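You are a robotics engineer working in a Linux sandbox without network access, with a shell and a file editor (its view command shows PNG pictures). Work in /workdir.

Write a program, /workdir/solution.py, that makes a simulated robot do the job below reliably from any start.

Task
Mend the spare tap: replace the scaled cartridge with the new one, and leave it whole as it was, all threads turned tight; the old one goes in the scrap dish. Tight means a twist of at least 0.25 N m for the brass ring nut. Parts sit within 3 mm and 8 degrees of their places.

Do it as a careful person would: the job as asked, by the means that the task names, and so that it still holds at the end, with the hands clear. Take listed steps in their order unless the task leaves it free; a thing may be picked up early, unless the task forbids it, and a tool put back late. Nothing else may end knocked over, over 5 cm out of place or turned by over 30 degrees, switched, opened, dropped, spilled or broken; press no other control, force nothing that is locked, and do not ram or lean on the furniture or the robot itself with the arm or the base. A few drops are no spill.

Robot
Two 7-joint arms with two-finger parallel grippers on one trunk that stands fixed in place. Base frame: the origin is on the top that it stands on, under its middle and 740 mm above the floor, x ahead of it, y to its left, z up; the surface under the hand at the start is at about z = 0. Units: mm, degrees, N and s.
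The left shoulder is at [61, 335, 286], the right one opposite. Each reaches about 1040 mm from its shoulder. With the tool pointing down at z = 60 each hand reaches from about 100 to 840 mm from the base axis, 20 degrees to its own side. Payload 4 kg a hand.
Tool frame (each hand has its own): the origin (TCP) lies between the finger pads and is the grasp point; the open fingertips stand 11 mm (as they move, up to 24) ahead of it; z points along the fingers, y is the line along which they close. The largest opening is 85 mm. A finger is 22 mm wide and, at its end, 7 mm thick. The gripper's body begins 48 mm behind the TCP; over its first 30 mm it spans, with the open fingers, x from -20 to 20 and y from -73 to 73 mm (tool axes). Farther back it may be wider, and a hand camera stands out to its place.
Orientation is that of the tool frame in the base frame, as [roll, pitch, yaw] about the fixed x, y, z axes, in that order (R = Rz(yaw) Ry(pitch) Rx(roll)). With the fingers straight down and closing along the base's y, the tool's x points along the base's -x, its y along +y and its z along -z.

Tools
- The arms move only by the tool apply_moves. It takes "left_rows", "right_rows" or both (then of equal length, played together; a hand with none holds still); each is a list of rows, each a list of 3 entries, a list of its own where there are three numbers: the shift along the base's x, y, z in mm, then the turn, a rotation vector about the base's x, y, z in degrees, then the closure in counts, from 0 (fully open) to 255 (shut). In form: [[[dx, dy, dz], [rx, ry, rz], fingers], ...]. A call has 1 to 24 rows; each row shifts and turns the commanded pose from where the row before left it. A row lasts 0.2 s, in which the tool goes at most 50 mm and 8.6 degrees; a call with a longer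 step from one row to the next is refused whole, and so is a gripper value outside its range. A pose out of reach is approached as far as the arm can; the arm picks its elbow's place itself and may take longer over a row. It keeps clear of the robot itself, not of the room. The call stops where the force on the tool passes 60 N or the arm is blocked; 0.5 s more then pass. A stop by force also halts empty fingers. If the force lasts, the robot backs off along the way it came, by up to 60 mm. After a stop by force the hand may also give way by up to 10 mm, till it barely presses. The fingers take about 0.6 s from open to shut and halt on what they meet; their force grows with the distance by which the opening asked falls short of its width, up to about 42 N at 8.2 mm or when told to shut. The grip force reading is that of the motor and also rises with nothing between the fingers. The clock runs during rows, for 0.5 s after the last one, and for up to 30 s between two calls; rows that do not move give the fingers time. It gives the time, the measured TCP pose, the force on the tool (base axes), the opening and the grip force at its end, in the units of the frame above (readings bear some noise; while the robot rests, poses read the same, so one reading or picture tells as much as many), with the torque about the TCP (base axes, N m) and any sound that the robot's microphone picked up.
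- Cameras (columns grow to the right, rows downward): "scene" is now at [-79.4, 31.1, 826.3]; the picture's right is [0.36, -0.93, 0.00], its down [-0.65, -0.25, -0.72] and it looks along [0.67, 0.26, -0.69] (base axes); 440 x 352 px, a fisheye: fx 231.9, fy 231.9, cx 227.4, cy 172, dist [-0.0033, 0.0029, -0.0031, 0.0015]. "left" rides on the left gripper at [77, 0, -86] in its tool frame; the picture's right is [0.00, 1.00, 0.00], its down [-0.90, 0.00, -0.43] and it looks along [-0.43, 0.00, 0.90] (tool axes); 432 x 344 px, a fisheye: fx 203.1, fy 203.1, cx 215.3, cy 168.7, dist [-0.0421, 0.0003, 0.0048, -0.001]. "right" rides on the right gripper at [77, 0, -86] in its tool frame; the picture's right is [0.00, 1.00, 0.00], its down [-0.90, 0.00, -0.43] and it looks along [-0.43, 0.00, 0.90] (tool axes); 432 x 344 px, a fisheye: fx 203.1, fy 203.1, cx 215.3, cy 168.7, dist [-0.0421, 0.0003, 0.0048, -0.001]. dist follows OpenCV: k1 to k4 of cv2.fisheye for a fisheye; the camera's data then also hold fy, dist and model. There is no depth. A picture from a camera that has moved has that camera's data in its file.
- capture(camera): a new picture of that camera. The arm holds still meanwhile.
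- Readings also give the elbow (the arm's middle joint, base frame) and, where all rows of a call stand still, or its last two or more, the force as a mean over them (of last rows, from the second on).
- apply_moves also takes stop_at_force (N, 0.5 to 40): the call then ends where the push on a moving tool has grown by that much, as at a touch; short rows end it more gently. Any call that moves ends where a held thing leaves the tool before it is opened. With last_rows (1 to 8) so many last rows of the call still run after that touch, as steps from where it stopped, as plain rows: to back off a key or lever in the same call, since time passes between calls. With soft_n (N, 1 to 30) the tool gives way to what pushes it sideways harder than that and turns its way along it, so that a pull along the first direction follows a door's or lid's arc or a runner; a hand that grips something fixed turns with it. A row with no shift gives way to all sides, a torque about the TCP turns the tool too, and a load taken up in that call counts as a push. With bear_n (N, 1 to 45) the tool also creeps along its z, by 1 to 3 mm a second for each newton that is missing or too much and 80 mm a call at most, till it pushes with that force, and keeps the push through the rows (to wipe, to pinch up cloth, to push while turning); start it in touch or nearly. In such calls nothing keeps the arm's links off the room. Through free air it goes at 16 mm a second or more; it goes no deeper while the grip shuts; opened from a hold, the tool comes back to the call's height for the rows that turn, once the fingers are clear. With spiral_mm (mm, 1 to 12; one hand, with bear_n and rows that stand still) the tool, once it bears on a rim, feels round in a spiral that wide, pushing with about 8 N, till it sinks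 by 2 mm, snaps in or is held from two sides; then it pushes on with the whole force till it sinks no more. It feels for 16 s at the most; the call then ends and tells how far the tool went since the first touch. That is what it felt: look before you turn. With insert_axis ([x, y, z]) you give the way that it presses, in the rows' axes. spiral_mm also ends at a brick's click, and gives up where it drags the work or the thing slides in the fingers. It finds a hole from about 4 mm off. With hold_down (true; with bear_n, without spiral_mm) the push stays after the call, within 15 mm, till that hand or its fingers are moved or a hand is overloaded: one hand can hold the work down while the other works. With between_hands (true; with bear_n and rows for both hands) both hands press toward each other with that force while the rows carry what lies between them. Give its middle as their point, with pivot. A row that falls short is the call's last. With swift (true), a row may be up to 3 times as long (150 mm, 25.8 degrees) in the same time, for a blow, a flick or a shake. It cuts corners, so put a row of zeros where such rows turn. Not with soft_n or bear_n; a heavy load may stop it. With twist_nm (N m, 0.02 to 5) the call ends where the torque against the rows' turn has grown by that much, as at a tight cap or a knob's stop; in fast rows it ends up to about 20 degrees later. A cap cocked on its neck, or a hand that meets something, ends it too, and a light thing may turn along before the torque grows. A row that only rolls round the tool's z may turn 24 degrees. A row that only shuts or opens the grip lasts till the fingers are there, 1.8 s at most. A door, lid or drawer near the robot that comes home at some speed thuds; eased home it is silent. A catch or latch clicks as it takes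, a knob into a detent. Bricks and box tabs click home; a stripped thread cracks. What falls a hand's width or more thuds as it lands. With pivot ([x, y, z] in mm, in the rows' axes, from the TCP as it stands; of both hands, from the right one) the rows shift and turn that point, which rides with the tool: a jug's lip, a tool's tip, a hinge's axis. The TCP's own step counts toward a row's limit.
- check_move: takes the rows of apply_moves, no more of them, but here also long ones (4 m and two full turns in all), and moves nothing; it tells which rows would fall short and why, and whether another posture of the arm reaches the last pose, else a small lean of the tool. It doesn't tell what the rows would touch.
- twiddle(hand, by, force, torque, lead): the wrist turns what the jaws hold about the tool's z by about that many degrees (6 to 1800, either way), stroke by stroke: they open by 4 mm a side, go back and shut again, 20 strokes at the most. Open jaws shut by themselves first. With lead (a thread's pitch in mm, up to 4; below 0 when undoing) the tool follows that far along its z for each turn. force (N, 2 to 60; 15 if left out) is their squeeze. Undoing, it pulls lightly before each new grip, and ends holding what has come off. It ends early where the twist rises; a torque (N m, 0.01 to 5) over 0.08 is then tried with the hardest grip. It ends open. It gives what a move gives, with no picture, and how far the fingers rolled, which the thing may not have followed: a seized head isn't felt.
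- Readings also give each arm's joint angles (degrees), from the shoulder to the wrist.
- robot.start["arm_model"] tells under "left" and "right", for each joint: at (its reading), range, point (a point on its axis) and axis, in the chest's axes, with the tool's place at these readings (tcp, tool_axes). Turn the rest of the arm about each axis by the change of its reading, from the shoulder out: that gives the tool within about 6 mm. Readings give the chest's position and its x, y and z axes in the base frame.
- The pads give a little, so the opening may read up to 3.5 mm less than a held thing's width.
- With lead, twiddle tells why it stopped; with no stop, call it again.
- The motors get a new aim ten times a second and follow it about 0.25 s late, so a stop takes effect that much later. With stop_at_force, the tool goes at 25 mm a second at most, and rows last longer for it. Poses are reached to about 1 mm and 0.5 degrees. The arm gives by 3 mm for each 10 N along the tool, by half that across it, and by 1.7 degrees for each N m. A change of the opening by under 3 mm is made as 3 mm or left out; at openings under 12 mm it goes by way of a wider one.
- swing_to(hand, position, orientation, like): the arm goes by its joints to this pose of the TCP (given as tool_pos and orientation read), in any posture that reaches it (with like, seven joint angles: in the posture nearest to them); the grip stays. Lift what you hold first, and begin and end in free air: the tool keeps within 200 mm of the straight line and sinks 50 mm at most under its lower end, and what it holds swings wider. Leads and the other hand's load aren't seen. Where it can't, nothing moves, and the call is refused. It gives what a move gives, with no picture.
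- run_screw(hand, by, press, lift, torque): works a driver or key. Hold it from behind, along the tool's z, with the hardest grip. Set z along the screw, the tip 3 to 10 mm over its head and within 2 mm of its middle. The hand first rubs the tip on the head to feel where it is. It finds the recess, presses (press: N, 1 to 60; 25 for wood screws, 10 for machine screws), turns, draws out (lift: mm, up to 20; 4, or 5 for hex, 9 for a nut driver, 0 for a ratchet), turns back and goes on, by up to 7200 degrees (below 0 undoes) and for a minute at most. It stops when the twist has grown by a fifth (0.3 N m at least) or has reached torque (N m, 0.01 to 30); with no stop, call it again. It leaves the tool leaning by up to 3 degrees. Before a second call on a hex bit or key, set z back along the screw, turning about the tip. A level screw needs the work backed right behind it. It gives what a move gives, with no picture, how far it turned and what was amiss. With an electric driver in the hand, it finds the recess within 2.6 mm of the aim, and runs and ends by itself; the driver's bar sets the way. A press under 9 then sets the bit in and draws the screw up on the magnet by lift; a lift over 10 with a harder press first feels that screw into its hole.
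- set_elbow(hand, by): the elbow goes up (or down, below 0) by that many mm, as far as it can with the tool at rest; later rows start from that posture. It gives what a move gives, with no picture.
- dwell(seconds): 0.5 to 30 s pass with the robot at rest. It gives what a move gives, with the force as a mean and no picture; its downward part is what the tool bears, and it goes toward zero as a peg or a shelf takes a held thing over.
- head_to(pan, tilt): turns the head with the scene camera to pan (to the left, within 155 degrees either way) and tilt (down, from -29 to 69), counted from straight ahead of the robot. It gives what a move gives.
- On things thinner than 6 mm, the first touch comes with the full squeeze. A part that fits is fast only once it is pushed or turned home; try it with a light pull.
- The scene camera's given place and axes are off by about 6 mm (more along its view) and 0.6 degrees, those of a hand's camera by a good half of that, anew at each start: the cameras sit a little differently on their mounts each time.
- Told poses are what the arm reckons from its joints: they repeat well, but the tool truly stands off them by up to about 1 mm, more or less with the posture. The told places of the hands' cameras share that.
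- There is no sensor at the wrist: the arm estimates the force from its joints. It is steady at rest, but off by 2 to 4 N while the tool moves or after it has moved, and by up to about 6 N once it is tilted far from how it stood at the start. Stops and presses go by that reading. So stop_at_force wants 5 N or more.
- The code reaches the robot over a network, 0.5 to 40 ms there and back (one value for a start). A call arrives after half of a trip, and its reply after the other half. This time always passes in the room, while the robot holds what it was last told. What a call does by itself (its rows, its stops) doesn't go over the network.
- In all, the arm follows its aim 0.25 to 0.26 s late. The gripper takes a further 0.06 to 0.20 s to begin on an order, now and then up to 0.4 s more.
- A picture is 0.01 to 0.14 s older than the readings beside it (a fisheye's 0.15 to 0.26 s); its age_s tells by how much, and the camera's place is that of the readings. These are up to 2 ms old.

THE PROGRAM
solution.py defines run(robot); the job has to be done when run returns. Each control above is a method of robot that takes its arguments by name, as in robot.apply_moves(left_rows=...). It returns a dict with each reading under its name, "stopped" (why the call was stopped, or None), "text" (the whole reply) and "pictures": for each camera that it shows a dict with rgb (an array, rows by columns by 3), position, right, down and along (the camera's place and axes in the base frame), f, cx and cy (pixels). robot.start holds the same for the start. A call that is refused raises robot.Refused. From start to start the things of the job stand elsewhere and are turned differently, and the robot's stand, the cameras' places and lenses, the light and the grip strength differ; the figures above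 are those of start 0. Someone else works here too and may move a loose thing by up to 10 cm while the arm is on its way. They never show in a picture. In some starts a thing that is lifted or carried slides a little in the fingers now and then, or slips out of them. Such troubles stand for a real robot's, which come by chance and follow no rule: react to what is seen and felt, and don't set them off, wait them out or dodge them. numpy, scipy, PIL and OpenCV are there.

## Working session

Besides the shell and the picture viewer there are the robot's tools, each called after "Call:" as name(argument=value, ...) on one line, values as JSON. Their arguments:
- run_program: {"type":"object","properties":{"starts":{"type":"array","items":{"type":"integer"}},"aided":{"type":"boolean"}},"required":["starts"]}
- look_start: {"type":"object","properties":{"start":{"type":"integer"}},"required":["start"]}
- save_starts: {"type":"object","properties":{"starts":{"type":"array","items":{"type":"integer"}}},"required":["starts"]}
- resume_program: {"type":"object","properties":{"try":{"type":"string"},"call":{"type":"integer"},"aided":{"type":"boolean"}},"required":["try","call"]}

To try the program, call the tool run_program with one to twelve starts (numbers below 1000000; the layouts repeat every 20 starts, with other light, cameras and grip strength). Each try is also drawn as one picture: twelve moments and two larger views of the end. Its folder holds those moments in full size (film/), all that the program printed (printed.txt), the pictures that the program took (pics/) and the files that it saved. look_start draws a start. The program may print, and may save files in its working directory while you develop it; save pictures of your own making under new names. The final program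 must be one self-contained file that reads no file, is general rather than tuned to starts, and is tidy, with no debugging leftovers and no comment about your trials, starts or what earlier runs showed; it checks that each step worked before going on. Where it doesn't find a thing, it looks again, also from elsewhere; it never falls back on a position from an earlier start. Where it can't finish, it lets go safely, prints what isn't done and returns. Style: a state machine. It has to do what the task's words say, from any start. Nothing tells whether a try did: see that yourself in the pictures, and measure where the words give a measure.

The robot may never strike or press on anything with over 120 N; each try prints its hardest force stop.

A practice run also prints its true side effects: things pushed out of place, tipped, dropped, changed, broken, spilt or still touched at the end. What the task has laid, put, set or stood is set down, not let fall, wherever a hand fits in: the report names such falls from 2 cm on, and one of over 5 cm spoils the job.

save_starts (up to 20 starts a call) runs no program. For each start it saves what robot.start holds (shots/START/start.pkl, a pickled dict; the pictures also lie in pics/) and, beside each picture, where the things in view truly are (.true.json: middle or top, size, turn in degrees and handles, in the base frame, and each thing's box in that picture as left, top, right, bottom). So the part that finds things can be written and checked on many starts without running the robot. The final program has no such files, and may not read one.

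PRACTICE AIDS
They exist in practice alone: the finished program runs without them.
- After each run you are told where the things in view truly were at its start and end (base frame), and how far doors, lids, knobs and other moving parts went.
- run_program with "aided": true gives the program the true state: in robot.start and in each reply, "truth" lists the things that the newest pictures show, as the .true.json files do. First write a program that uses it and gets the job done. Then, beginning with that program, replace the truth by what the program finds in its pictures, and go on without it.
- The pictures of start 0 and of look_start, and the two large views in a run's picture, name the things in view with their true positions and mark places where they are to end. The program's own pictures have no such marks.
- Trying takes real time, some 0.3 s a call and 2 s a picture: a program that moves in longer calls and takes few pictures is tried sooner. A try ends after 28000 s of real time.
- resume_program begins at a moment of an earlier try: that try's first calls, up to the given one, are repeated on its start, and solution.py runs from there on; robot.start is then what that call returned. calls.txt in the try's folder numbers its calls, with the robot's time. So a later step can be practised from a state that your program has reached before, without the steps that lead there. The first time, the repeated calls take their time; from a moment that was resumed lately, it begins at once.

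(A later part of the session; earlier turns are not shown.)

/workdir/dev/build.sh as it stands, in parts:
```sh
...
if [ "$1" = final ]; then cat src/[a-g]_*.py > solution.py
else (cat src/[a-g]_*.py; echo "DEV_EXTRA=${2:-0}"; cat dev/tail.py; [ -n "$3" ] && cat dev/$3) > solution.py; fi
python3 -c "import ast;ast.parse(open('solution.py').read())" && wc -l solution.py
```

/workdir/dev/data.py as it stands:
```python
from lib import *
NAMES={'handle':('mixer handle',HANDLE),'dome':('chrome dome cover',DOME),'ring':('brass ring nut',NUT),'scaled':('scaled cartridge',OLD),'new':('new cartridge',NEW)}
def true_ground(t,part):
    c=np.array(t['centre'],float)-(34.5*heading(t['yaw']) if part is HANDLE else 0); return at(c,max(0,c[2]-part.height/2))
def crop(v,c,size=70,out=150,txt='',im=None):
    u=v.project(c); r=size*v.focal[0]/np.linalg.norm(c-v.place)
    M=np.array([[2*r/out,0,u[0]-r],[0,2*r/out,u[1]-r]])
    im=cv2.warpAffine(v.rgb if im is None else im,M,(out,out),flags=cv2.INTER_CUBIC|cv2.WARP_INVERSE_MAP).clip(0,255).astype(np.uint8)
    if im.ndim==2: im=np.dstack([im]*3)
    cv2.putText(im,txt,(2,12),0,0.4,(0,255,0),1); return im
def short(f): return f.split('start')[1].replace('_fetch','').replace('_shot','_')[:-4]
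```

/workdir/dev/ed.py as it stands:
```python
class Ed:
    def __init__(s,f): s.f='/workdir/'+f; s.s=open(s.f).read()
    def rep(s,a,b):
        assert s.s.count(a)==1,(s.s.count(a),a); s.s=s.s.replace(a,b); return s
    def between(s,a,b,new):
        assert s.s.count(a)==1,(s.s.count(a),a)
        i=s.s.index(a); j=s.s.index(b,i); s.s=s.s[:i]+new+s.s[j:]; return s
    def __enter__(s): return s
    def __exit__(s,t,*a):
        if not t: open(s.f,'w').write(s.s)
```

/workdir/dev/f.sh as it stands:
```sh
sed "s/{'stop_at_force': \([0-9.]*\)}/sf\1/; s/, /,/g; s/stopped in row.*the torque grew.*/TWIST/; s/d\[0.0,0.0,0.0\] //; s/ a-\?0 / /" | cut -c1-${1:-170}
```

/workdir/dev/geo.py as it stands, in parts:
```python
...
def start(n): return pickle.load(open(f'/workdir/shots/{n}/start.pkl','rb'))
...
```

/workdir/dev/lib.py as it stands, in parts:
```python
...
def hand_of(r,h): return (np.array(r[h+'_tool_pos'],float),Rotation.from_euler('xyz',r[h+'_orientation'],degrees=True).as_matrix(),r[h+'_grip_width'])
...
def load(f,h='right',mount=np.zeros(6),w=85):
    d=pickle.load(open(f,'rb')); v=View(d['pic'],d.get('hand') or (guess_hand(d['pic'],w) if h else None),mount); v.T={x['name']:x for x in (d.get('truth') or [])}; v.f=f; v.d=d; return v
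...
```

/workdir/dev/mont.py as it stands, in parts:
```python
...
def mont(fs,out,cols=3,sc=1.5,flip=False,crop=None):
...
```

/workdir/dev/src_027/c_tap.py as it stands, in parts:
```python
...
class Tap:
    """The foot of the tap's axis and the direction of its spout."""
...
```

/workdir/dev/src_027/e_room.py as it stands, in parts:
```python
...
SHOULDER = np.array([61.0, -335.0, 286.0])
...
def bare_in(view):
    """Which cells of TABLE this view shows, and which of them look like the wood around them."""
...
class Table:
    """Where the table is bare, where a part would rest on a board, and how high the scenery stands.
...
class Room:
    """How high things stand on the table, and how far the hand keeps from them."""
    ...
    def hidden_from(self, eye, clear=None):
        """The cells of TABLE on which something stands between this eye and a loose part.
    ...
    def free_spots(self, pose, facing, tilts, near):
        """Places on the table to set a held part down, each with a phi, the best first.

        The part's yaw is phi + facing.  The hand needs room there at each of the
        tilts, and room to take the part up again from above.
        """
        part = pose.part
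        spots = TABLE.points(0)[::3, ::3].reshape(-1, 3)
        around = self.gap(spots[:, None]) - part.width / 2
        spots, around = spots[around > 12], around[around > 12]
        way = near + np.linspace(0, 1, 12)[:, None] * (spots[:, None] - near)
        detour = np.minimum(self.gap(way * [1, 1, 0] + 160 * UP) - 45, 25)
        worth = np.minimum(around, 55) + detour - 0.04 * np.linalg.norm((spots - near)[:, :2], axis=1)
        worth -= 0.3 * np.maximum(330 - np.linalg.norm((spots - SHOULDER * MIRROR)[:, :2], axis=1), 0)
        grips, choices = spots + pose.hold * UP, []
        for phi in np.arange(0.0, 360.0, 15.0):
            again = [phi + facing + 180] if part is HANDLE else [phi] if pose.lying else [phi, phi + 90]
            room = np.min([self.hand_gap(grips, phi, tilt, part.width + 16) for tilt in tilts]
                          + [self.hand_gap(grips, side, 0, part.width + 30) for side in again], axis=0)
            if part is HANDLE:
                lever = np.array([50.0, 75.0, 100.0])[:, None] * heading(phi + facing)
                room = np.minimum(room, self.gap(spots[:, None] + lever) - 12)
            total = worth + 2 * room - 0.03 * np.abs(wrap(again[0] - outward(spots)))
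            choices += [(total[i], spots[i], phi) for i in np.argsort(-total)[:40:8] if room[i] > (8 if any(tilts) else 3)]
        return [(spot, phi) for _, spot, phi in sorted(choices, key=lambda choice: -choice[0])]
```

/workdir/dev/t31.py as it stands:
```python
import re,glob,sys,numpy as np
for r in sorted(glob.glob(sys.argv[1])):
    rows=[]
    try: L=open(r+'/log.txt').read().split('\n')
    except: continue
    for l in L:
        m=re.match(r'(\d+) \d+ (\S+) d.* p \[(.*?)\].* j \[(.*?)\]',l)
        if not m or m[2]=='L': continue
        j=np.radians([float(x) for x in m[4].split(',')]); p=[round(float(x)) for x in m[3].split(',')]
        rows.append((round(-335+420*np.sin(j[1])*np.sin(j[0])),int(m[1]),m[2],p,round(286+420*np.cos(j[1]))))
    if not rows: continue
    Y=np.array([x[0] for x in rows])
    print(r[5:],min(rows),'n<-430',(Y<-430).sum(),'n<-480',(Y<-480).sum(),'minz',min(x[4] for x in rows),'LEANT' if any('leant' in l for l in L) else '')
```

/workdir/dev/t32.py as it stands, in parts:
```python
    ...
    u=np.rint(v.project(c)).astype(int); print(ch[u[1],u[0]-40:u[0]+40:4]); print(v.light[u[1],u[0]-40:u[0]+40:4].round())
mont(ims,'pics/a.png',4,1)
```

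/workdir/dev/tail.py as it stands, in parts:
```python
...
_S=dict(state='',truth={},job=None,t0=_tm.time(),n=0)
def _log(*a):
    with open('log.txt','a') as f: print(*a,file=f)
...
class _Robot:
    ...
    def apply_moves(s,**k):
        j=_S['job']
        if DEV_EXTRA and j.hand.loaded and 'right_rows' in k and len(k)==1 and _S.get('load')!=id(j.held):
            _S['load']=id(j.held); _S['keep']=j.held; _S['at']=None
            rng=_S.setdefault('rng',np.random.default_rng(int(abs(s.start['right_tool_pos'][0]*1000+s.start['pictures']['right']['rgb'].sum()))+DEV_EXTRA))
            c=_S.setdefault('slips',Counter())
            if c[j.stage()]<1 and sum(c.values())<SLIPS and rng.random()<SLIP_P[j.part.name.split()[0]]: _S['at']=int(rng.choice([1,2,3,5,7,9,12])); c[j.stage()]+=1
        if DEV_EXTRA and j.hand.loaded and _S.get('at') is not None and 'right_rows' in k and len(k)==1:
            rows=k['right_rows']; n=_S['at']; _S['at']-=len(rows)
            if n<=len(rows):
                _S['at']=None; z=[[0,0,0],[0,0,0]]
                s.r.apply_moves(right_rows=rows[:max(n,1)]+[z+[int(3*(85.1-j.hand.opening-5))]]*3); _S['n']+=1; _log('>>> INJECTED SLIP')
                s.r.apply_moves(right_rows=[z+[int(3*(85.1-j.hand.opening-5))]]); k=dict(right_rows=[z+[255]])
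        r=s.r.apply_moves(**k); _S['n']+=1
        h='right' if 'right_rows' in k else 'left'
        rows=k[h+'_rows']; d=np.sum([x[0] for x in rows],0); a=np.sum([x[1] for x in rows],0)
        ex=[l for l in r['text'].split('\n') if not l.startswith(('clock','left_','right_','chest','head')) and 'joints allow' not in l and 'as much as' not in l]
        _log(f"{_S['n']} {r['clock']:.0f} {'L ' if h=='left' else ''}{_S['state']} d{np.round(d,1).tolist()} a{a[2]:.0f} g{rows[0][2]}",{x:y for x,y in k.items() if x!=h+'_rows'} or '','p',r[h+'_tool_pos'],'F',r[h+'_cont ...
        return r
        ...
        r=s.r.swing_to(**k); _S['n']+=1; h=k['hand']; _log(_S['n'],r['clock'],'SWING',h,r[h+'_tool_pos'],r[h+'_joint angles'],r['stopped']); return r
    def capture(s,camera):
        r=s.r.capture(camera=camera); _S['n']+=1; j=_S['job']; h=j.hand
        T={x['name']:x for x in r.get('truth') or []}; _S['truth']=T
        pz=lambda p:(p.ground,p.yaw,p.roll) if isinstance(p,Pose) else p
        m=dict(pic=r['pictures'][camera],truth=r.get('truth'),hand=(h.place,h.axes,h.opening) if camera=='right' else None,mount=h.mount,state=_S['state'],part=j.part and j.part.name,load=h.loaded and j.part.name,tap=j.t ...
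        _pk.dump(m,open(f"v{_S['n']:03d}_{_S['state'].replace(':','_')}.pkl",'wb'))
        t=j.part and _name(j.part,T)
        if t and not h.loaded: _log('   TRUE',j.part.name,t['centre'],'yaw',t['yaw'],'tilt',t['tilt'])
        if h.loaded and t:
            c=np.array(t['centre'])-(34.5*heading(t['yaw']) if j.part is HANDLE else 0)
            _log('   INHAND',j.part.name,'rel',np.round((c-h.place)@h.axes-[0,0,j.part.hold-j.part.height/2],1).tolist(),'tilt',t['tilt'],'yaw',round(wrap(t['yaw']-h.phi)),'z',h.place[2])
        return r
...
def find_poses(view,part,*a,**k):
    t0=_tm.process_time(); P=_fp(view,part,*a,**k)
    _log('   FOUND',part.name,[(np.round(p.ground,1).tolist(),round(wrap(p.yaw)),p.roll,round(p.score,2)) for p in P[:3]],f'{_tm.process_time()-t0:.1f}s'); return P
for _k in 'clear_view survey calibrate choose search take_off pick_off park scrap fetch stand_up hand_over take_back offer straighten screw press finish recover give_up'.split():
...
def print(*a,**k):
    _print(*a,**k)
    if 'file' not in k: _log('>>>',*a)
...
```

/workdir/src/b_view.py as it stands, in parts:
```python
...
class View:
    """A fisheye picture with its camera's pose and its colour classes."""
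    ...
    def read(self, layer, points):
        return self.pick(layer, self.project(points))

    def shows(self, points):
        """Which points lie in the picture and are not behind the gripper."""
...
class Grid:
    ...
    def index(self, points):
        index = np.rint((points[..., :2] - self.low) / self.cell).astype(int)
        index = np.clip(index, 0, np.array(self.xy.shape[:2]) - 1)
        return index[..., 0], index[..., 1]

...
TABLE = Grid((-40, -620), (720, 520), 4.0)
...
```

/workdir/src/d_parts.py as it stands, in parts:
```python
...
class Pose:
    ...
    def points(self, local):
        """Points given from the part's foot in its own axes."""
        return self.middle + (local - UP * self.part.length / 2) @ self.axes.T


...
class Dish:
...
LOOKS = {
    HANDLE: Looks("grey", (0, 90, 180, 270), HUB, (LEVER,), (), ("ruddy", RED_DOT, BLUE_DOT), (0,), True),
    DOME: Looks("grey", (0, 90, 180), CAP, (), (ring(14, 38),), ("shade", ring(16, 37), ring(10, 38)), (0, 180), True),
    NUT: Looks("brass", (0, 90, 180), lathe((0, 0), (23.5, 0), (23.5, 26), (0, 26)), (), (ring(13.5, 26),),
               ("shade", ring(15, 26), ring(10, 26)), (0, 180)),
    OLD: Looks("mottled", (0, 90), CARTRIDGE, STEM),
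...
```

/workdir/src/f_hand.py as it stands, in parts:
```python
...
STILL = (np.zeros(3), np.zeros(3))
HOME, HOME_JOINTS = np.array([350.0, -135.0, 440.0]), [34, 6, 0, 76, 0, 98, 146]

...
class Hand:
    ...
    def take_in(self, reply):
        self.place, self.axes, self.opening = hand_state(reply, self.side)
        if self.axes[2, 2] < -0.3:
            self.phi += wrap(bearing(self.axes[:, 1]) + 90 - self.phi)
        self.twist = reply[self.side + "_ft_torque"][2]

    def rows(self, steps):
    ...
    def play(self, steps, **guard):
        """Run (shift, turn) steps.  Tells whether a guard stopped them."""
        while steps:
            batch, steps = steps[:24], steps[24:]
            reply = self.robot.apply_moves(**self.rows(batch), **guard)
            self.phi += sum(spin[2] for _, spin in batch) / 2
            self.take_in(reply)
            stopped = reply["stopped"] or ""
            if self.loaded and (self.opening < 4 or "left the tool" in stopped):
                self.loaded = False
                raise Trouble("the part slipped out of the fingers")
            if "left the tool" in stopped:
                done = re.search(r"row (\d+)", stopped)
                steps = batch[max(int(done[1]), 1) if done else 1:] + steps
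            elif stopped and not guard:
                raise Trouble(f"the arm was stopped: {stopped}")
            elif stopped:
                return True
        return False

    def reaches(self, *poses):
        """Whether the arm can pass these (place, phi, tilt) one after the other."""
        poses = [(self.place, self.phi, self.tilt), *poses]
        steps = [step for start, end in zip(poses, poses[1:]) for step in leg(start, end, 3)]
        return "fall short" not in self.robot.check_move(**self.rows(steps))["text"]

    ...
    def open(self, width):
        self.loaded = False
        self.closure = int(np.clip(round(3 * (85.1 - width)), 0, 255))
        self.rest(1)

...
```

```bash
cd /workdir && python3 - <<'E'
import sys; sys.path.insert(0,'dev')
from ed import Ed
with Ed('src/f_hand.py') as e:
    e.rep("""HOME, HOME_JOINTS =""","""WALL_SIDE, ELBOW_OUT = -150.0, -400.0    # the y from which on the hand minds its elbow, and the elbow is raised
HOME, HOME_JOINTS =""")
    e.rep("""        self.twist = reply[self.side + "_ft_torque"][2]
""","""        self.twist, self.elbow = reply[self.side + "_ft_torque"][2], reply[self.side + "_elbow"]
""")
    e.rep("""            batch, steps = steps[:24], steps[24:]
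""","""            count = 24 if guard else self.mind_elbow(steps[:24])
            batch, steps = steps[:count], steps[count:]
""")
    e.rep("""    def reaches(self""","""    def mind_elbow(self, steps):
        \"\"\"Keep the elbow off the wall on the right.  Tells how many of these steps may be run at a time.\"\"\"
        if self.place[1] + min(sum(shift[1] for shift, _ in steps), 0) > WALL_SIDE:
            return len(steps)
        if self.elbow[1] < ELBOW_OUT and any(shift.any() or spin.any() for shift, spin in steps):
            with suppress(self.robot.Refused):
                self.take_in(self.robot.set_elbow(hand=self.side, by=300))
        return 5

    def reaches(self""")
with Ed('src/e_room.py') as e:
    e.rep("""        grips, choices = spots""","""        worth -= 0.25 * np.maximum(SHOULDER[1] - spots[:, 1], 0)
        grips, choices = spots""")
with Ed('dev/tail.py') as e:
    e.rep("    def capture(s,camera):","""    def set_elbow(s,**k):
        e0=_S['job'].hand.elbow; p0=_S['job'].hand.place
        try: r=s.r.set_elbow(**k)
        except s.Refused as x: _log('ELBOW refused',x); raise
        _S['n']+=1; _log(_S['n'],r['clock'],'ELBOW',e0,r['right_elbow'],np.round(r['right_tool_pos']-p0,1),r['stopped'],[l for l in r['text'].split('\\n') if 'elbow' in l and not l.startswith(('left_','right_'))]); return r
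    def capture(s,camera):""")
    e.rep("for p in P[:3]]","for p in sorted(P,key=lambda p:-p.score)[:3]]")
    e.rep("round(p.score,2))","round(float(p.score),2))")
    e.rep("and 'as much as' not in l]","and 'as much as' not in l and 'so far' not in l]")
E
dev/build.sh dev 0; cat dev/o0.txt dev/o1.txt; python3 -c "
import pickle
for i in (0,1): o=pickle.load(open(f'dev/t35_{i}.pkl','rb')); print(len(o),o[-1][0],max(x[-1] for x in o))"
```

```text
1601 solution.py
67 runs/024_start106/v697_fetch_handle.pkl 3.3840114670000006
54 runs/024_start115/v024_search_new.pkl 3.7870554300000023
```

```bash
cd /workdir && sed -i 's/worth -= 0.25 \* np.maximum(SHOULDER/worth -= 0.0 * np.maximum(SHOULDER/' solution.py && grep -n "worth -= 0.0 " solution.py
```

```text
749:        worth -= 0.0 * np.maximum(SHOULDER[1] - spots[:, 1], 0)
```

Call:
run_program(starts=[302,310,309,308], aided=true)

```text
start 302: the program ran to its end; ended at 608 s after 363 calls; force stops 0; side effects: none; picture: runs/029_start302/film.png
truly, at the start (base frame, mm): spare mixer tap middle [291.0, 27.0, 52.0], turned -116.0 degrees; new cartridge middle [267.0, 287.0, 41.0], turned 57.0 degrees; chrome dome cover middle [306.0, 58.0, 111.0], turned -116.0 degrees; mixer handle middle [291.0, 27.0, 149.0], turned -116.0 degrees; scrap dish top [300.0, -264.0, 4.0], turned -80.0 degrees; spare tap leaflet middle [531.0, 58.0, 133.0], turned -90.0 degrees; scrap dish middle [300.0, -264.0, 13.0], turned -80.0 degrees
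truly, at the end (base frame, mm): spare mixer tap middle [291.0, 27.0, 52.0], turned -116.0 degrees; new cartridge middle [267.0, 287.0, 41.0], turned 57.0 degrees; brass ring nut middle [430.0, -440.0, 13.0], turned -95.0 degrees; chrome dome cover middle [465.0, -307.0, 19.0], turned -155.0 degrees; mixer handle middle [87.0, -102.0, 19.0], turned -152.0 degrees; scaled cartridge middle [315.0, -258.0, 37.0], turned -163.0 degrees; scrap dish top [299.0, -264.0, 4.0], turned -80.0 degrees; spare tap leaflet middle [531.0, 58.0, 133.0], turned -90.0 degrees; cartridge board middle [201.0, 271.0, 4.0], turned -108.0 degrees
park (handle): the part slipped out of the fingers
hand_over (handle): the left hand misses the lever
fetch (new cartridge): the fingers did not close on it
search (new cartridge): it is not to be seen
search (new cartridge): it is not to be seen
search (new cartridge): it is not to be seen
search (new cartridge): it is not to be seen
search (new cartridge): it is not to be seen
search (new cartridge): it is not to be seen
search (new cartridge): it is not to be seen
search (new cartridge): it is not to be seen
search (new cartridge): it is not to be seen
search (new cartridge): it is not to be seen
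Not done: the handle is on the table.
Not done: the dome cover is on the table.
Not done: the ring nut is on the table.
Not done: the new cartridge is not found.
real 1029 calls 363

start 310: the program ran to its end; ended at 588 s after 372 calls; force stops 0; side effects: none; picture: runs/029_start310/film.png
truly, at the start (base frame, mm): spare mixer tap middle [288.0, 24.0, 52.0], turned -106.0 degrees; new cartridge middle [405.0, 217.0, 41.0], turned 113.0 degrees; chrome dome cover middle [298.0, 57.0, 111.0], turned -106.0 degrees; mixer handle middle [288.0, 24.0, 149.0], turned -106.0 degrees; scrap dish top [344.0, -238.0, 4.0], turned -86.0 degrees; scrap dish middle [344.0, -238.0, 13.0], turned -86.0 degrees; spare tap leaflet middle [612.0, 40.0, 133.0], turned -98.0 degrees; cartridge board middle [362.0, 250.0, 4.0], turned -110.0 degrees
truly, at the end (base frame, mm): spare mixer tap middle [288.0, 24.0, 52.0], turned -105.0 degrees; new cartridge middle [297.0, 58.0, 113.0], turned 85.0 degrees; chrome dome cover middle [297.0, 57.0, 111.0], turned -139.0 degrees; mixer handle middle [288.0, 24.0, 149.0], turned -106.0 degrees; scaled cartridge middle [348.0, -240.0, 37.0], turned -162.0 degrees; scrap dish top [344.0, -238.0, 4.0], turned -86.0 degrees; cartridge board middle [362.0, 250.0, 4.0], turned -110.0 degrees; spare tap leaflet middle [612.0, 40.0, 133.0], turned -98.0 degrees; coarse filter middle [35.0, -105.0, 30.0], turned -96.0 degrees; mill crank middle [35.0, 175.0, 13.0], turned -178.0 degrees; scrap dish middle [344.0, -238.0, 13.0], turned -86.0 degrees
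The tap is mended.
real 1048 calls 372

start 309: the program ran to its end; ended at 574 s after 368 calls; force stops 0; side effects: none; picture: runs/029_start309/film.png
truly, at the start (base frame, mm): spare mixer tap middle [401.0, -9.0, 52.0], turned -61.0 degrees; new cartridge middle [418.0, 193.0, 41.0], turned -103.0 degrees; chrome dome cover middle [384.0, 21.0, 111.0], turned -61.0 degrees; mixer handle middle [401.0, -9.0, 149.0], turned -61.0 degrees; scrap dish top [354.0, -232.0, 4.0], turned -72.0 degrees; cartridge board middle [361.0, 215.0, 4.0], turned -90.0 degrees; scrap dish middle [354.0, -232.0, 13.0], turned -72.0 degrees
truly, at the end (base frame, mm): spare mixer tap middle [401.0, -9.0, 52.0], turned -61.0 degrees; new cartridge middle [384.0, 22.0, 113.0], turned -89.0 degrees; chrome dome cover middle [384.0, 22.0, 111.0], turned -73.0 degrees; mixer handle middle [400.0, -8.0, 149.0], turned -62.0 degrees; scaled cartridge middle [357.0, -231.0, 37.0], turned -161.0 degrees; scrap dish top [354.0, -232.0, 4.0], turned -72.0 degrees; spare tap leaflet middle [640.0, -24.0, 133.0], turned -93.0 degrees; cartridge board middle [361.0, 215.0, 4.0], turned -90.0 degrees; scrap dish middle [354.0, -232.0, 13.0], turned -72.0 degrees
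The tap is mended.
real 1042 calls 368

start 308: the program ran to its end; ended at 672 s after 412 calls; force stops 0; side effects: none; picture: runs/029_start308/film.png
truly, at the start (base frame, mm): spare mixer tap middle [351.0, -3.0, 52.0], turned -117.0 degrees; new cartridge middle [278.0, 265.0, 41.0], turned -152.0 degrees; chrome dome cover middle [366.0, 28.0, 111.0], turned -117.0 degrees; mixer handle middle [351.0, -2.0, 149.0], turned -117.0 degrees; scrap dish top [363.0, -252.0, 4.0], turned -53.0 degrees; cartridge board middle [298.0, 230.0, 4.0], turned -125.0 degrees; spare tap leaflet middle [591.0, -61.0, 133.0], turned -92.0 degrees; scrap dish middle [363.0, -252.0, 13.0], turned -53.0 degrees
truly, at the end (base frame, mm): spare mixer tap middle [351.0, -2.0, 52.0], turned -117.0 degrees; new cartridge middle [367.0, 29.0, 113.0], turned 155.0 degrees; chrome dome cover middle [366.0, 29.0, 111.0], turned -151.0 degrees; mixer handle middle [351.0, -2.0, 149.0], turned -117.0 degrees; scaled cartridge middle [364.0, -252.0, 37.0], turned -164.0 degrees; scrap dish top [363.0, -252.0, 4.0], turned -53.0 degrees; spare tap leaflet middle [591.0, -61.0, 133.0], turned -92.0 degrees; cartridge board middle [298.0, 230.0, 4.0], turned -125.0 degrees; scrap dish middle [363.0, -252.0, 13.0], turned -53.0 degrees
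offer (handle): the part slipped out of the fingers
The tap is mended.
real 1176 calls 412
```

```bash
cd /workdir && cat dev/o0.txt dev/o1.txt; python3 dev/t31.py 'runs/029_*'; grep -h ELBOW runs/029_start310/log.txt | cut -c1-150 | head; L=runs/029_start302/log.txt; grep -n 'search:new' $L | head -2 | cut -c1-20; sed -n 24,30p $L | grep 'FOUND\|TRUE' | bash dev/f.sh; n=$(grep -n 'fetch:new' $L | head -1 | cut -d: -f1); sed -n "$((n)),$((n+44))p" $L | bash dev/f.sh 170
```

```text
done
done
029_start302 (-351, 57, 'search:handle', [331, -230, 350], 705) n<-430 0 n<-480 0 minz 583 
029_start308 (-458, 293, 'fetch:dome', [490, -442, 33], 598) n<-430 3 n<-480 0 minz 395 
029_start309 (-440, 303, 'fetch:dome', [478, -358, 32], 598) n<-430 1 n<-480 0 minz 477 
029_start310 (-498, 297, 'fetch:dome', [537, -431, 32], 562) n<-430 3 n<-480 1 minz 463 
282 462.3 ELBOW [214.9, -400.9, 669.9] [210.9, -378.2, 675.9] [0.1 0.5 0.2] None []
286 466.8 ELBOW [251.0, -406.0, 652.9] [251.0, -406.0, 652.9] [0.1 0.1 0. ] None []
290 471.0 ELBOW [310.0, -424.0, 611.1] [310.0, -424.0, 611.1] [ 0.   0.  -0.1] None []
296 479.8 ELBOW [339.0, -429.0, 585.0] [339.0, -429.0, 585.0] [0. 0. 0.] None []
298 482.7 ELBOW [325.9, -498.9, 564.0] [333.9, -455.0, 579.9] [-0.2  0.4  0. ] None []
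301 486.2 ELBOW [331.1, -467.0, 576.9] [336.0, -441.0, 582.8] [ 0.   0.1 -0.1] None []
303 488.6 ELBOW [277.0, -428.0, 633.1] [276.9, -427.1, 632.9] [0.1 0.1 0.1] None []
305 490.6 ELBOW [249.1, -418.2, 650.9] [249.1, -418.2, 650.9] [ 0.  -0.1 -0.7] None []
17:26 44 search:new 
18:27 49 search:new 
   TRUE new cartridge [267.0,287.0,41.0] yaw 57.0 tilt 0
   FOUND new cartridge [([351.5,71.1,8.0],-34,90,0.39),([349.7,74.8,8.0],21,90,0.33),([280.8,114.1,8.0],50,90,0.3)] 0.9s
   TRUE new cartridge [267.0,287.0,41.0] yaw 57.0 tilt 0
216 349 fetch:new g60  p [314.0,-259.6,214.7] F [1.4,0.3,-0.2] Tz -0.17 w 65.5 j [34,0,20,2]  
217 351 fetch:new d[20.8,183.7,0.2] a22 g60  p [334.8,-74.7,214.4] F [1.6,-1.0,0.6] Tz -0.05 w 65.5 j [50,15,9,-1]  
218 352 fetch:new d[16.6,147.0,0.1] a18 g60  p [351.5,71.1,214.7] F [1.4,-0.9,-0.5] Tz -0.22 w 65.5 j [56,30,3,3]  
   TRUE new cartridge [267.0,287.0,41.0] yaw 57.0 tilt 0
   FOUND new cartridge [([363.6,73.3,8.0],-105,90,0.39),([307.2,-31.0,8.0],-121,90,0.36),([351.5,81.7,8.0],-30,90,0.36)] 1.4s
220 355 fetch:new d[-22.2,-33.3,30.0] g60  p [329.8,38.5,244.4] F [1.4,0.2,0.3] Tz -0.18 w 65.5 j [55,23,2,3]  
   TRUE new cartridge [267.0,287.0,41.0] yaw 57.0 tilt 0
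   FOUND new cartridge [([361.6,70.8,8.0],-105,90,0.4),([361.5,70.5,8.0],-105,90,0.4),([284.9,109.9,8.0],-16,90,0.32)] 1.3s
223 358 fetch:new g60  p [329.8,38.4,244.4] F [1.5,0.2,0.3] Tz -0.18 w 65.5 j [55,23,2,3]  
224 361 fetch:new d[31.8,32.4,-29.4] a-71 g60  p [361.6,69.8,215.3] F [2.0,0.3,-0.3] Tz -0.08 w 65.5 j [64,31,19,-59]  
   TRUE new cartridge [267.0,287.0,41.0] yaw 57.0 tilt 0
   FOUND new cartridge [([364.1,69.5,8.0],-105,90,0.4),([292.1,107.1,8.0],-40,90,0.4),([300.9,102.8,8.0],50,90,0.39)] 1.3s
226 364 fetch:new d[2.5,-0.3,-127.3] g60  p [364.2,69.6,88.0] F [1.6,-1.0,0.5] Tz -0.01 w 65.5 j [63,40,16,-56]  
   TRUE new cartridge [267.0,287.0,41.0] yaw 57.0 tilt 0
   FOUND new cartridge [([366.6,68.3,8.0],-106,90,0.42),([366.9,68.5,8.0],-106,90,0.42),([304.2,98.3,8.0],-21,90,0.38)] 1.4s
228 366 fetch:new d[2.4,-1.3,0.0] a-1 g60  p [366.6,68.3,88.3] F [1.6,-1.3,0.3] Tz -0.04 w 65.5 j [62,40,16,-56]  
229 369 fetch:new d[0.0,0.0,-52.8] g60 sf7.0 p [366.3,68.3,35.3] F [1.2,-0.5,0.0] Tz -0.01 w 65.5 j [61,45,14,-55]  
   TRUE new cartridge [267.0,287.0,41.0] yaw 57.0 tilt 0
   FOUND new cartridge [([359.8,74.5,8.0],-106,90,0.31),([363.8,71.2,8.0],-106,90,0.31),([336.8,88.3,8.0],0,0,0.3)] 1.5s
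231 372 fetch:new g255  p [366.3,68.5,35.5] F [1.1,-0.8,0.0] Tz -0.07 w 0.0 j [61,45,14,-55]  
>>> fetch (new cartridge): the fingers did not close on it
232 373 recover:new g207  p [366.2,68.5,35.8] F [1.3,-0.8,1.1] Tz -0.05 w 16.1 j [61,45,14,-55]  
233 375 recover:new d[0.0,0.0,179.2] g207  p [366.2,68.6,215.7] F [0.9,-0.9,-0.3] Tz -0.13 w 16.1 j [65,31,20,-59]  
234 377 search:new g0  p [366.3,68.4,214.7] F [0.6,-0.6,-0.2] Tz -0.1 w 85.2 j [65,31,20,-59]  
235 378 search:new d[-36.3,-68.4,115.3] a26 g0  p [330.0,-0.6,329.7] F [1.6,-0.1,0.0] Tz -0.12 w 85.2 j [62,16,15,-37]  
   TRUE new cartridge [267.0,287.0,41.0] yaw 57.0 tilt 0
   FOUND new cartridge [([311.2,-43.1,8.0],120,90,0.26),([361.0,65.0,8.0],-110,90,0.25),([300.6,102.1,8.0],-120,90,0.2)] 1.1s
237 385 search:new d[0.0,190.6,0.3] a160 g0  p [330.2,191.6,329.7] F [1.3,-0.8,0.4] Tz -0.03 w 85.2 j [56,42,-18,102]  
   TRUE new cartridge [267.0,287.0,41.0] yaw 57.0 tilt 0
   FOUND new cartridge [([353.9,72.4,8.0],-20,90,0.39),([349.1,77.4,8.0],28,90,0.32),([282.1,114.1,8.0],49,90,0.3)] 1.1s
239 388 search:new d[-80.2,-191.6,20.3] g0  p [249.2,0.1,350.6] F [0.5,-1.2,1.2] Tz -0.11 w 85.2 j [44,10,-20,106]  
   TRUE new cartridge [267.0,287.0,41.0] yaw 57.0 tilt 0
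   FOUND new cartridge [([241.2,-20.9,8.0],60,90,0.28),([280.0,103.0,8.0],65,90,0.26),([314.1,-60.3,8.0],0,0,0.11)] 1.1s
241 391 search:new d[57.7,-164.4,-0.4] a-36 g0  p [307.0,-165.4,349.7] F [1.8,-0.4,0.0] Tz -0.16 w 85.2 j [27,-2,-6,101]  
242 393 search:new d[23.1,-65.7,-0.2] a-14 g0  p [329.4,-230.4,349.4] F [2.0,0.6,0.8] Tz -0.07 w 85.2 j [20,-3,0,100]  
   TRUE new cartridge [267.0,287.0,41.0] yaw 57.0 tilt 0
   FOUND new cartridge [([304.0,-52.4,8.0],-117,90,0.14),([311.0,-47.9,8.0],-45,90,0.13),([345.5,28.8,8.0],14,90,0.06)] 1.2s
>>> search (new cartridge): it is not to be seen
244 395 recover:new g0  p [329.4,-230.3,349.4] F [2.0,0.4,0.9] Tz -0.07 w 85.2 j [20,-3,0,100]  
245 397.9 SWING right [349.8,-134.5,439.7] [34.2,5.4,0.6,76.5,-0.2,98.4,146.3] None
246 399 search:new g0  p [349.8,-134.8,439.6] F [1.1,-1.7,0.8] Tz -0.12 w 85.2 j [34,5,1,146]  
247 400 search:new d[-12.4,-59.5,-56.0] a-37 g0  p [337.4,-194.7,384.2] F [0.6,-1.0,1.2] Tz -0.12 w 85.2 j [30,-1,4,117]  
248 402 search:new d[-7.4,-35.7,-33.6] a-22 g0  p [329.6,-230.1,350.2] F [0.9,-0.6,0.6] Tz -0.09 w 85.2 j [27,-3,6,99]  
   TRUE new cartridge [267.0,287.0,41.0] yaw 57.0 tilt 0
   FOUND new cartridge [([303.9,-52.4,8.0],-114,90,0.15),([356.9,45.8,8.0],0,0,0.06),([214.2,-6.6,8.0],0,0,0.04)] 0.8s
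```

```bash
cd /workdir && export PYTHONPATH=dev:$PYTHONPATH; grep -A1 'TRUE new' runs/028_start302/log.txt | head -12 | bash dev/f.sh; grep -A1 'TRUE new' runs/029_start302/log.txt | head -12 | bash dev/f.sh; ls runs/029_start302/v0[23]*search*; cat > dev/t36.py <<'E'
from t11 import *
ims=[]
for f in sys.argv[1:]:
    d=pickle.load(open(f,'rb')); v=load(f,mount=d['mount']); key=f.split('_')[-1][:-4]; name,part=NAMES[key]
    c=np.array(v.T[name]['centre'],float); T=Table.__new__(Table); T.height=d['height'].astype(float); T.bare=np.unpackbits(d['bare'])[:T.height.size].reshape(T.height.shape)>0
    R=Room(T,Tap(*d['tap']),Dish(*d['dish']),[]); hid=R.hidden_from(v.place)
    print(f,'height',T.height[TABLE.index(c)],'hidden',hid[TABLE.index(c)],'shows',v.shows(c))
    im=(v.read(v.rgb,TABLE.points(20))*v.shows(TABLE.points(20))[...,None]); im[hid]*=0.5; im[T.height>=60,2]=255
    ims+=[crop(v,c,110,300),crop(v,c,110,300,'blue',getattr(v,LOOKS[part].colour)*255),cv2.resize(im[::-1,::-1].astype(np.uint8),(450,300))]
mont(ims,'pics/a.png',3,1)
E
rm -f pics/a.png; python3 dev/t36.py runs/029_start302/v{236,238,240}_*.pkl
```

```text
   TRUE new cartridge [267.0,287.0,41.0] yaw 57.0 tilt 0
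   FOUND new cartridge [([269.1,286.7,8.0],0,0,np.float64(0.56)),([268.9,282.8,8.0],120,90,np.float64(0.43))] 0.2s
--
   TRUE new cartridge [267.0,287.0,41.0] yaw 57.0 tilt 0
   FOUND new cartridge [([266.4,286.8,8.0],0,0,np.float64(0.66)),([273.3,292.7,8.0],-55,90,np.float64(0.32))] 0.0s
--
   TRUE new cartridge [267.0,287.0,41.0] yaw 57.0 tilt 0
   FOUND new cartridge [([266.6,288.4,8.0],0,0,np.float64(0.73)),([274.5,293.0,8.0],-64,90,np.float64(0.37))] 0.1s
--
   TRUE new cartridge [267.0,287.0,41.0] yaw 57.0 tilt 0
   FOUND new cartridge [([265.0,286.5,0.0],0,0,np.float64(0.8)),([266.4,286.7,8.0],0,0,np.float64(0.72)),([270.0,291.0,8.0],-55,90,np.float64(0.42))] 0.1s
--
   TRUE new cartridge [267.0,287.0,41.0] yaw 57.0 tilt 0
   FOUND new cartridge [([361.5,65.4,8.0],-107,90,0.25),([313.3,-40.2,8.0],120,90,0.23),([269.1,288.5,8.0],0,0,0.19)] 1.0s
--
   TRUE new cartridge [267.0,287.0,41.0] yaw 57.0 tilt 0
   FOUND new cartridge [([239.9,-20.6,8.0],60,90,0.29),([279.6,102.8,8.0],65,90,0.25),([263.0,278.6,8.0],0,0,0.09)] 0.9s
--
   TRUE new cartridge [267.0,287.0,41.0] yaw 57.0 tilt 0
   FOUND new cartridge [([351.5,71.1,8.0],-34,90,0.39),([349.7,74.8,8.0],21,90,0.33),([280.8,114.1,8.0],50,90,0.3)] 0.9s
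--
   TRUE new cartridge [267.0,287.0,41.0] yaw 57.0 tilt 0
   FOUND new cartridge [([312.3,-42.8,8.0],-31,90,0.1),([317.5,-28.3,8.0],-110,90,0.09),([343.7,34.5,8.0],-66,90,0.06)] 0.9s
--
runs/029_start302/v028_search_new.pkl
runs/029_start302/v030_search_new.pkl
runs/029_start302/v032_search_new.pkl
runs/029_start302/v036_search_new.pkl
runs/029_start302/v236_search_new.pkl height 102.0 hidden True shows True
runs/029_start302/v238_search_new.pkl height 102.0 hidden True shows True
runs/029_start302/v240_search_new.pkl height 102.0 hidden True shows True
```

View /workdir/pics/a.png

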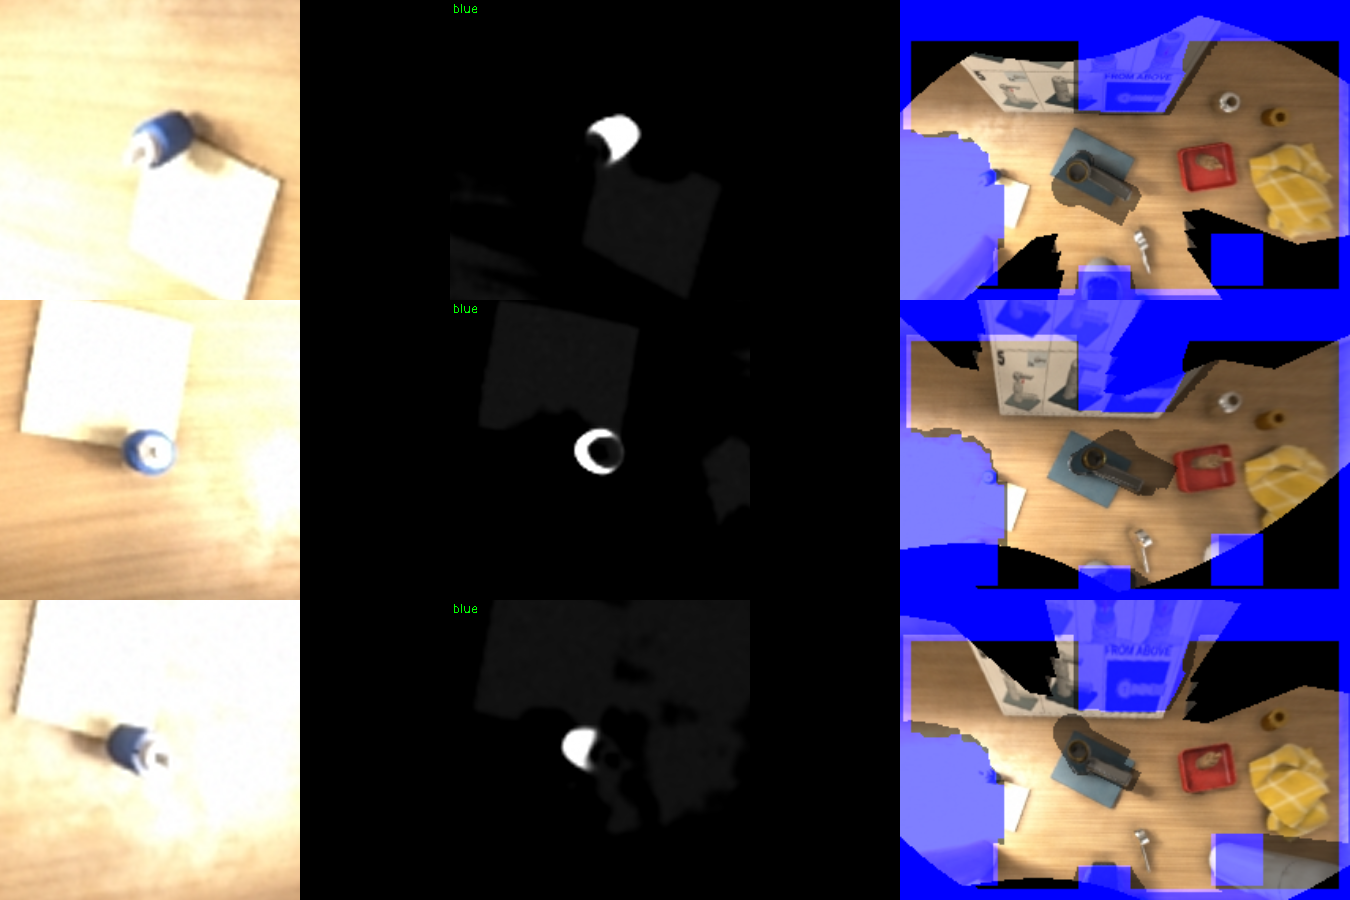

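```bash
cd /workdir && export PYTHONPATH=dev:$PYTHONPATH; cat > dev/t37.py <<'E'
from t11 import *
def views_of(r):
    st=pickle.load(open(r+'/start.pkl','rb'))
    V=[View(st['pictures']['scene'])]+[View(st['pictures'][h],hand_of(st,h)) for h in('left','right')]
    fs=sorted(glob.glob(r+'/v*survey*.pkl'))[-4:]+sorted(glob.glob(r+'/v*calib*.pkl'))[-5:][:2]
    m=pickle.load(open(sorted(glob.glob(r+'/v*search*.pkl'))[0],'rb'))['mount']
    return V+[load(f,mount=m) for f in fs]
def top(v,layer=None):
    P=TABLE.points(0); return (v.read(v.rgb if layer is None else layer,P)*v.shows(P)[...,None])[::-1,::-1].astype(np.uint8)
if __name__=='__main__':
    V=views_of(sys.argv[1]); ims=[]
    for v in V: ims.append(top(v))
    for v in V:
        s,b=bare_in(v); ims.append(np.dstack([s*80+b*170]*3)[::-1,::-1].astype(np.uint8))
    ims=ims[0:5]+ims[9:14]+ims[5:9]+[ims[0]*0]+ims[14:]
    T=Table(V); ims.append(np.dstack([T.bare*200,T.floor*20,np.minimum(T.height,255)])[::-1,::-1].astype(np.uint8))
    mont(ims,'pics/a.png',5,1)
E
rm -f pics/a.png; python3 dev/t37.py runs/029_start302
```

```text
(no output)
```

View /workdir/pics/a.png

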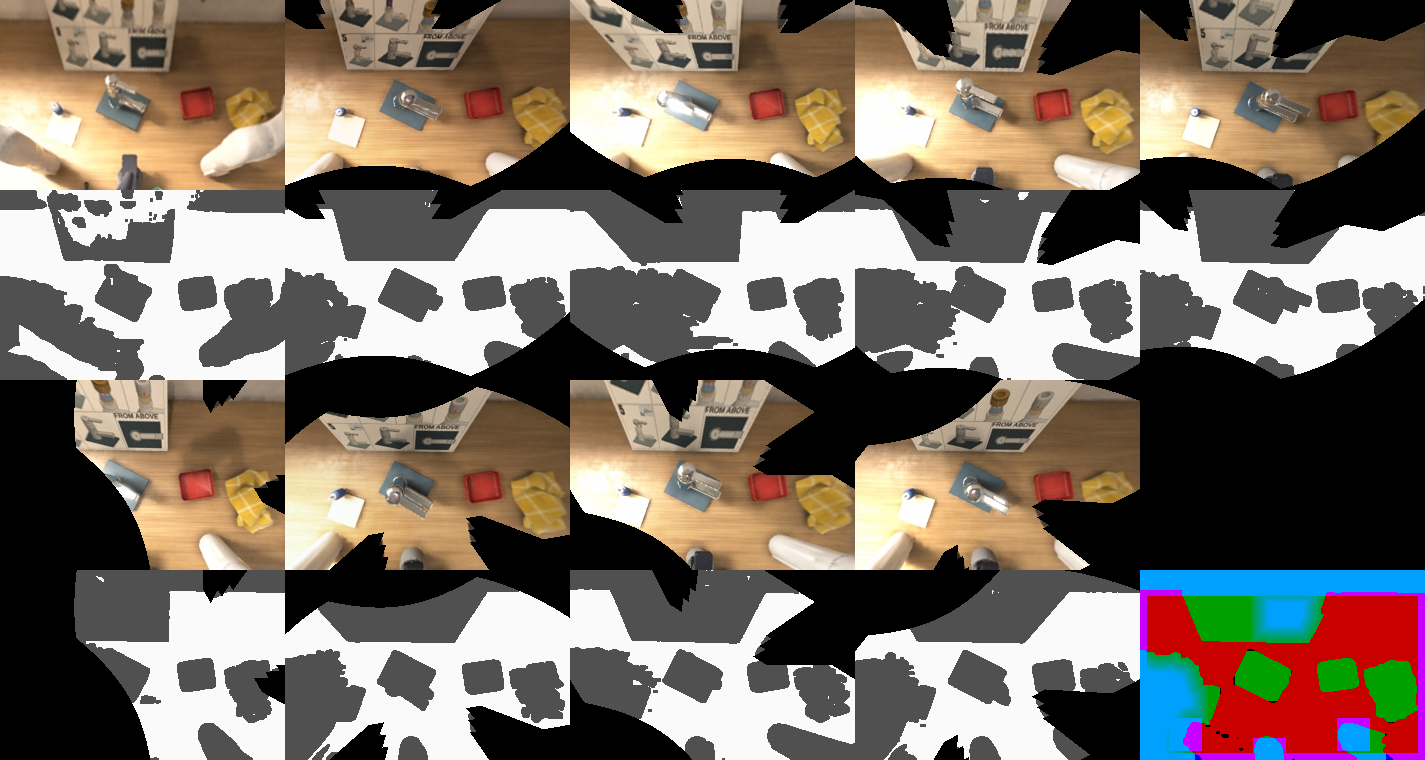

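```bash
cd /workdir && export PYTHONPATH=dev:$PYTHONPATH; python3 - <<'E'
import pickle,glob,collections
for i in (0,1): pass
O=sum([pickle.load(open(f'dev/t35_{i}.pkl','rb')) for i in (0,1)],[])
import numpy as np
G=collections.defaultdict(list)
for f,key,roll,exp,z,q,t in O:
    kind='search' if 'search' in f else 'hi' if z>150 else 'mid' if z>55 else 'low'
    G[key,roll,kind].append((f,q,exp))
for k in sorted(G):
    R=G[k]; key,roll,kind=k
    pos=[r for r in R if r[1] and np.hypot(*r[1][1])<10]
    ro=[r for r in pos if r[1][0]%180==roll%180 and (roll==90 or r[1][0]==roll)]
    def yerr(q): return abs((q[2]+90)%180-90) if key!='handle' else abs(q[2])
    yo=[r for r in ro if not(key=='handle' or roll==90) or yerr(r[1])<15]
    bad=[r for r in R if not any(r is x for x in yo)]
    print(k,len(R),len(pos),len(ro),len(yo),'sc',np.round(np.percentile([r[1][3] for r in yo] or [0],[0,50]),2),[(r[0][5:8]+':'+r[0].split('start')[1].split('_')[0],r[1] and (r[1][0],round(np.hypot(*r[1][1])),round(r[1][2]),round(float(r[1][3]),2))) for r in bad[:3]] if kind!='search' else '')
E
python3 - <<'E'
import pickle,glob
d=pickle.load(open(glob.glob('runs/029_start302/v0*survey*')[0],'rb'))
print([x for x in d['truth'] if 'leaflet' in x['name']])
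E
```

```text
('dome', 0, 'hi') 24 24 24 24 sc [0.62 0.84] []
('dome', 0, 'low') 22 22 22 22 sc [0.5  0.88] []
('dome', 0, 'mid') 22 22 22 22 sc [0.7  0.99] []
('dome', 90, 'hi') 6 6 6 6 sc [0.69 0.85] []
('dome', 90, 'search') 1 1 1 1 sc [0.8 0.8] 
('dome', 180, 'hi') 4 4 4 4 sc [0.84 0.94] []
('dome', 180, 'low') 4 4 4 4 sc [0.62 0.67] []
('dome', 180, 'mid') 4 4 4 4 sc [0.71 0.84] []
('dome', 180, 'search') 6 6 6 6 sc [0.63 0.66] 
('handle', 0, 'hi') 56 56 51 51 sc [0.42 0.75] [('025:101/v436', (180, 1, -1, 0.76)), ('028:310/v329', (180, 3, -5, 0.45)), ('028:310/v331', (180, 1, 0, 0.71))]
('handle', 0, 'low') 39 39 39 39 sc [0.62 0.8 ] []
('handle', 0, 'mid') 46 46 46 46 sc [0.51 0.98] []
('handle', 0, 'search') 20 18 7 7 sc [0.35 0.67] 
('handle', 180, 'hi') 3 3 3 3 sc [0.57 0.72] []
('handle', 180, 'low') 3 3 3 3 sc [0.64 0.77] []
('handle', 180, 'mid') 3 3 3 3 sc [0.64 0.8 ] []
('handle', 180, 'search') 5 5 5 5 sc [0.48 0.56] 
('new', 0, 'hi') 27 27 27 27 sc [0.33 0.67] []
('new', 0, 'low') 41 41 41 41 sc [0.63 0.81] []
('new', 0, 'mid') 29 29 29 29 sc [0.59 0.81] []
('new', 0, 'search') 27 27 27 27 sc [0.35 0.58] 
('new', 90, 'hi') 15 13 13 13 sc [0.89 0.97] [('027:11/v257', (90, 29, -179, 0.93)), ('027:112/v198', (90, 25, -180, 0.95))]
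('new', 90, 'low') 5 3 3 3 sc [0.74 0.74] [('027:11/v262', (90, 28, 168, 0.79)), ('027:112/v203', (90, 21, 179, 0.78))]
('new', 90, 'mid') 7 5 5 5 sc [0.82 0.86] [('027:11/v259', (90, 27, -180, 0.88)), ('027:112/v200', (90, 30, -178, 0.89))]
('new', 90, 'search') 8 6 6 6 sc [0.65 0.71] 
('ring', 0, 'hi') 18 17 16 16 sc [0.57 0.82] [('027:117/v225', (90, 7, 2, 0.43)), ('028:303/v184', (90, 131, 136, 0.37))]
('ring', 0, 'low') 18 18 18 18 sc [0.98 1.04] []
('ring', 0, 'mid') 18 18 18 18 sc [0.89 1.04] []
('ring', 0, 'search') 4 4 3 3 sc [0.73 0.76] 
('ring', 90, 'hi') 2 2 2 2 sc [0.69 0.77] []
('ring', 90, 'low') 2 2 2 2 sc [0.9  0.91] []
('ring', 90, 'mid') 3 3 3 3 sc [0.88 0.89] []
('ring', 90, 'search') 1 1 1 1 sc [0.69 0.69] 
('ring', 180, 'hi') 9 9 8 8 sc [0.32 0.75] [('024:112/v301', (0, 6, 177, 0.39))]
('ring', 180, 'low') 6 6 6 6 sc [0.85 0.91] []
('ring', 180, 'mid') 6 6 6 6 sc [0.87 0.93] []
('ring', 180, 'search') 5 4 3 3 sc [0.7  0.72] 
('scaled', 0, 'hi') 31 31 31 31 sc [0.55 0.74] []
('scaled', 0, 'low') 29 29 29 29 sc [0.15 0.75] []
('scaled', 0, 'mid') 31 31 31 31 sc [0.27 0.8 ] []
('scaled', 0, 'search') 99 93 92 92 sc [0.15 0.7 ] 
('scaled', 90, 'hi') 37 19 19 19 sc [0.48 0.81] [('026:16/v174', (90, 28, 177, 0.81)), ('026:16/v198', (90, 23, -7, 0.6)), ('026:16/v225', (90, 25, -178, 0.78))]
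('scaled', 90, 'low') 20 10 10 10 sc [0.15 0.79] [('026:16/v179', (90, 21, 178, 0.8)), ('026:16/v203', (90, 23, -2, 0.52)), ('026:16/v230', (90, 26, 177, 0.76))]
('scaled', 90, 'mid') 28 14 14 14 sc [0.66 0.82] [('026:16/v176', (90, 24, 179, 0.82)), ('026:16/v200', (90, 22, -6, 0.56)), ('026:16/v227', (90, 26, 178, 0.79))]
('scaled', 90, 'search') 110 53 53 51 sc [0.15 0.74] 
[{'name': 'spare tap leaflet', 'centre': [531.0, 58.0, 133.0], 'size': [420.0, 193.0, 265.0], 'yaw': -90.0, 'tilt': 0, 'foot_top_z': [0.0, 265.0]}]
```

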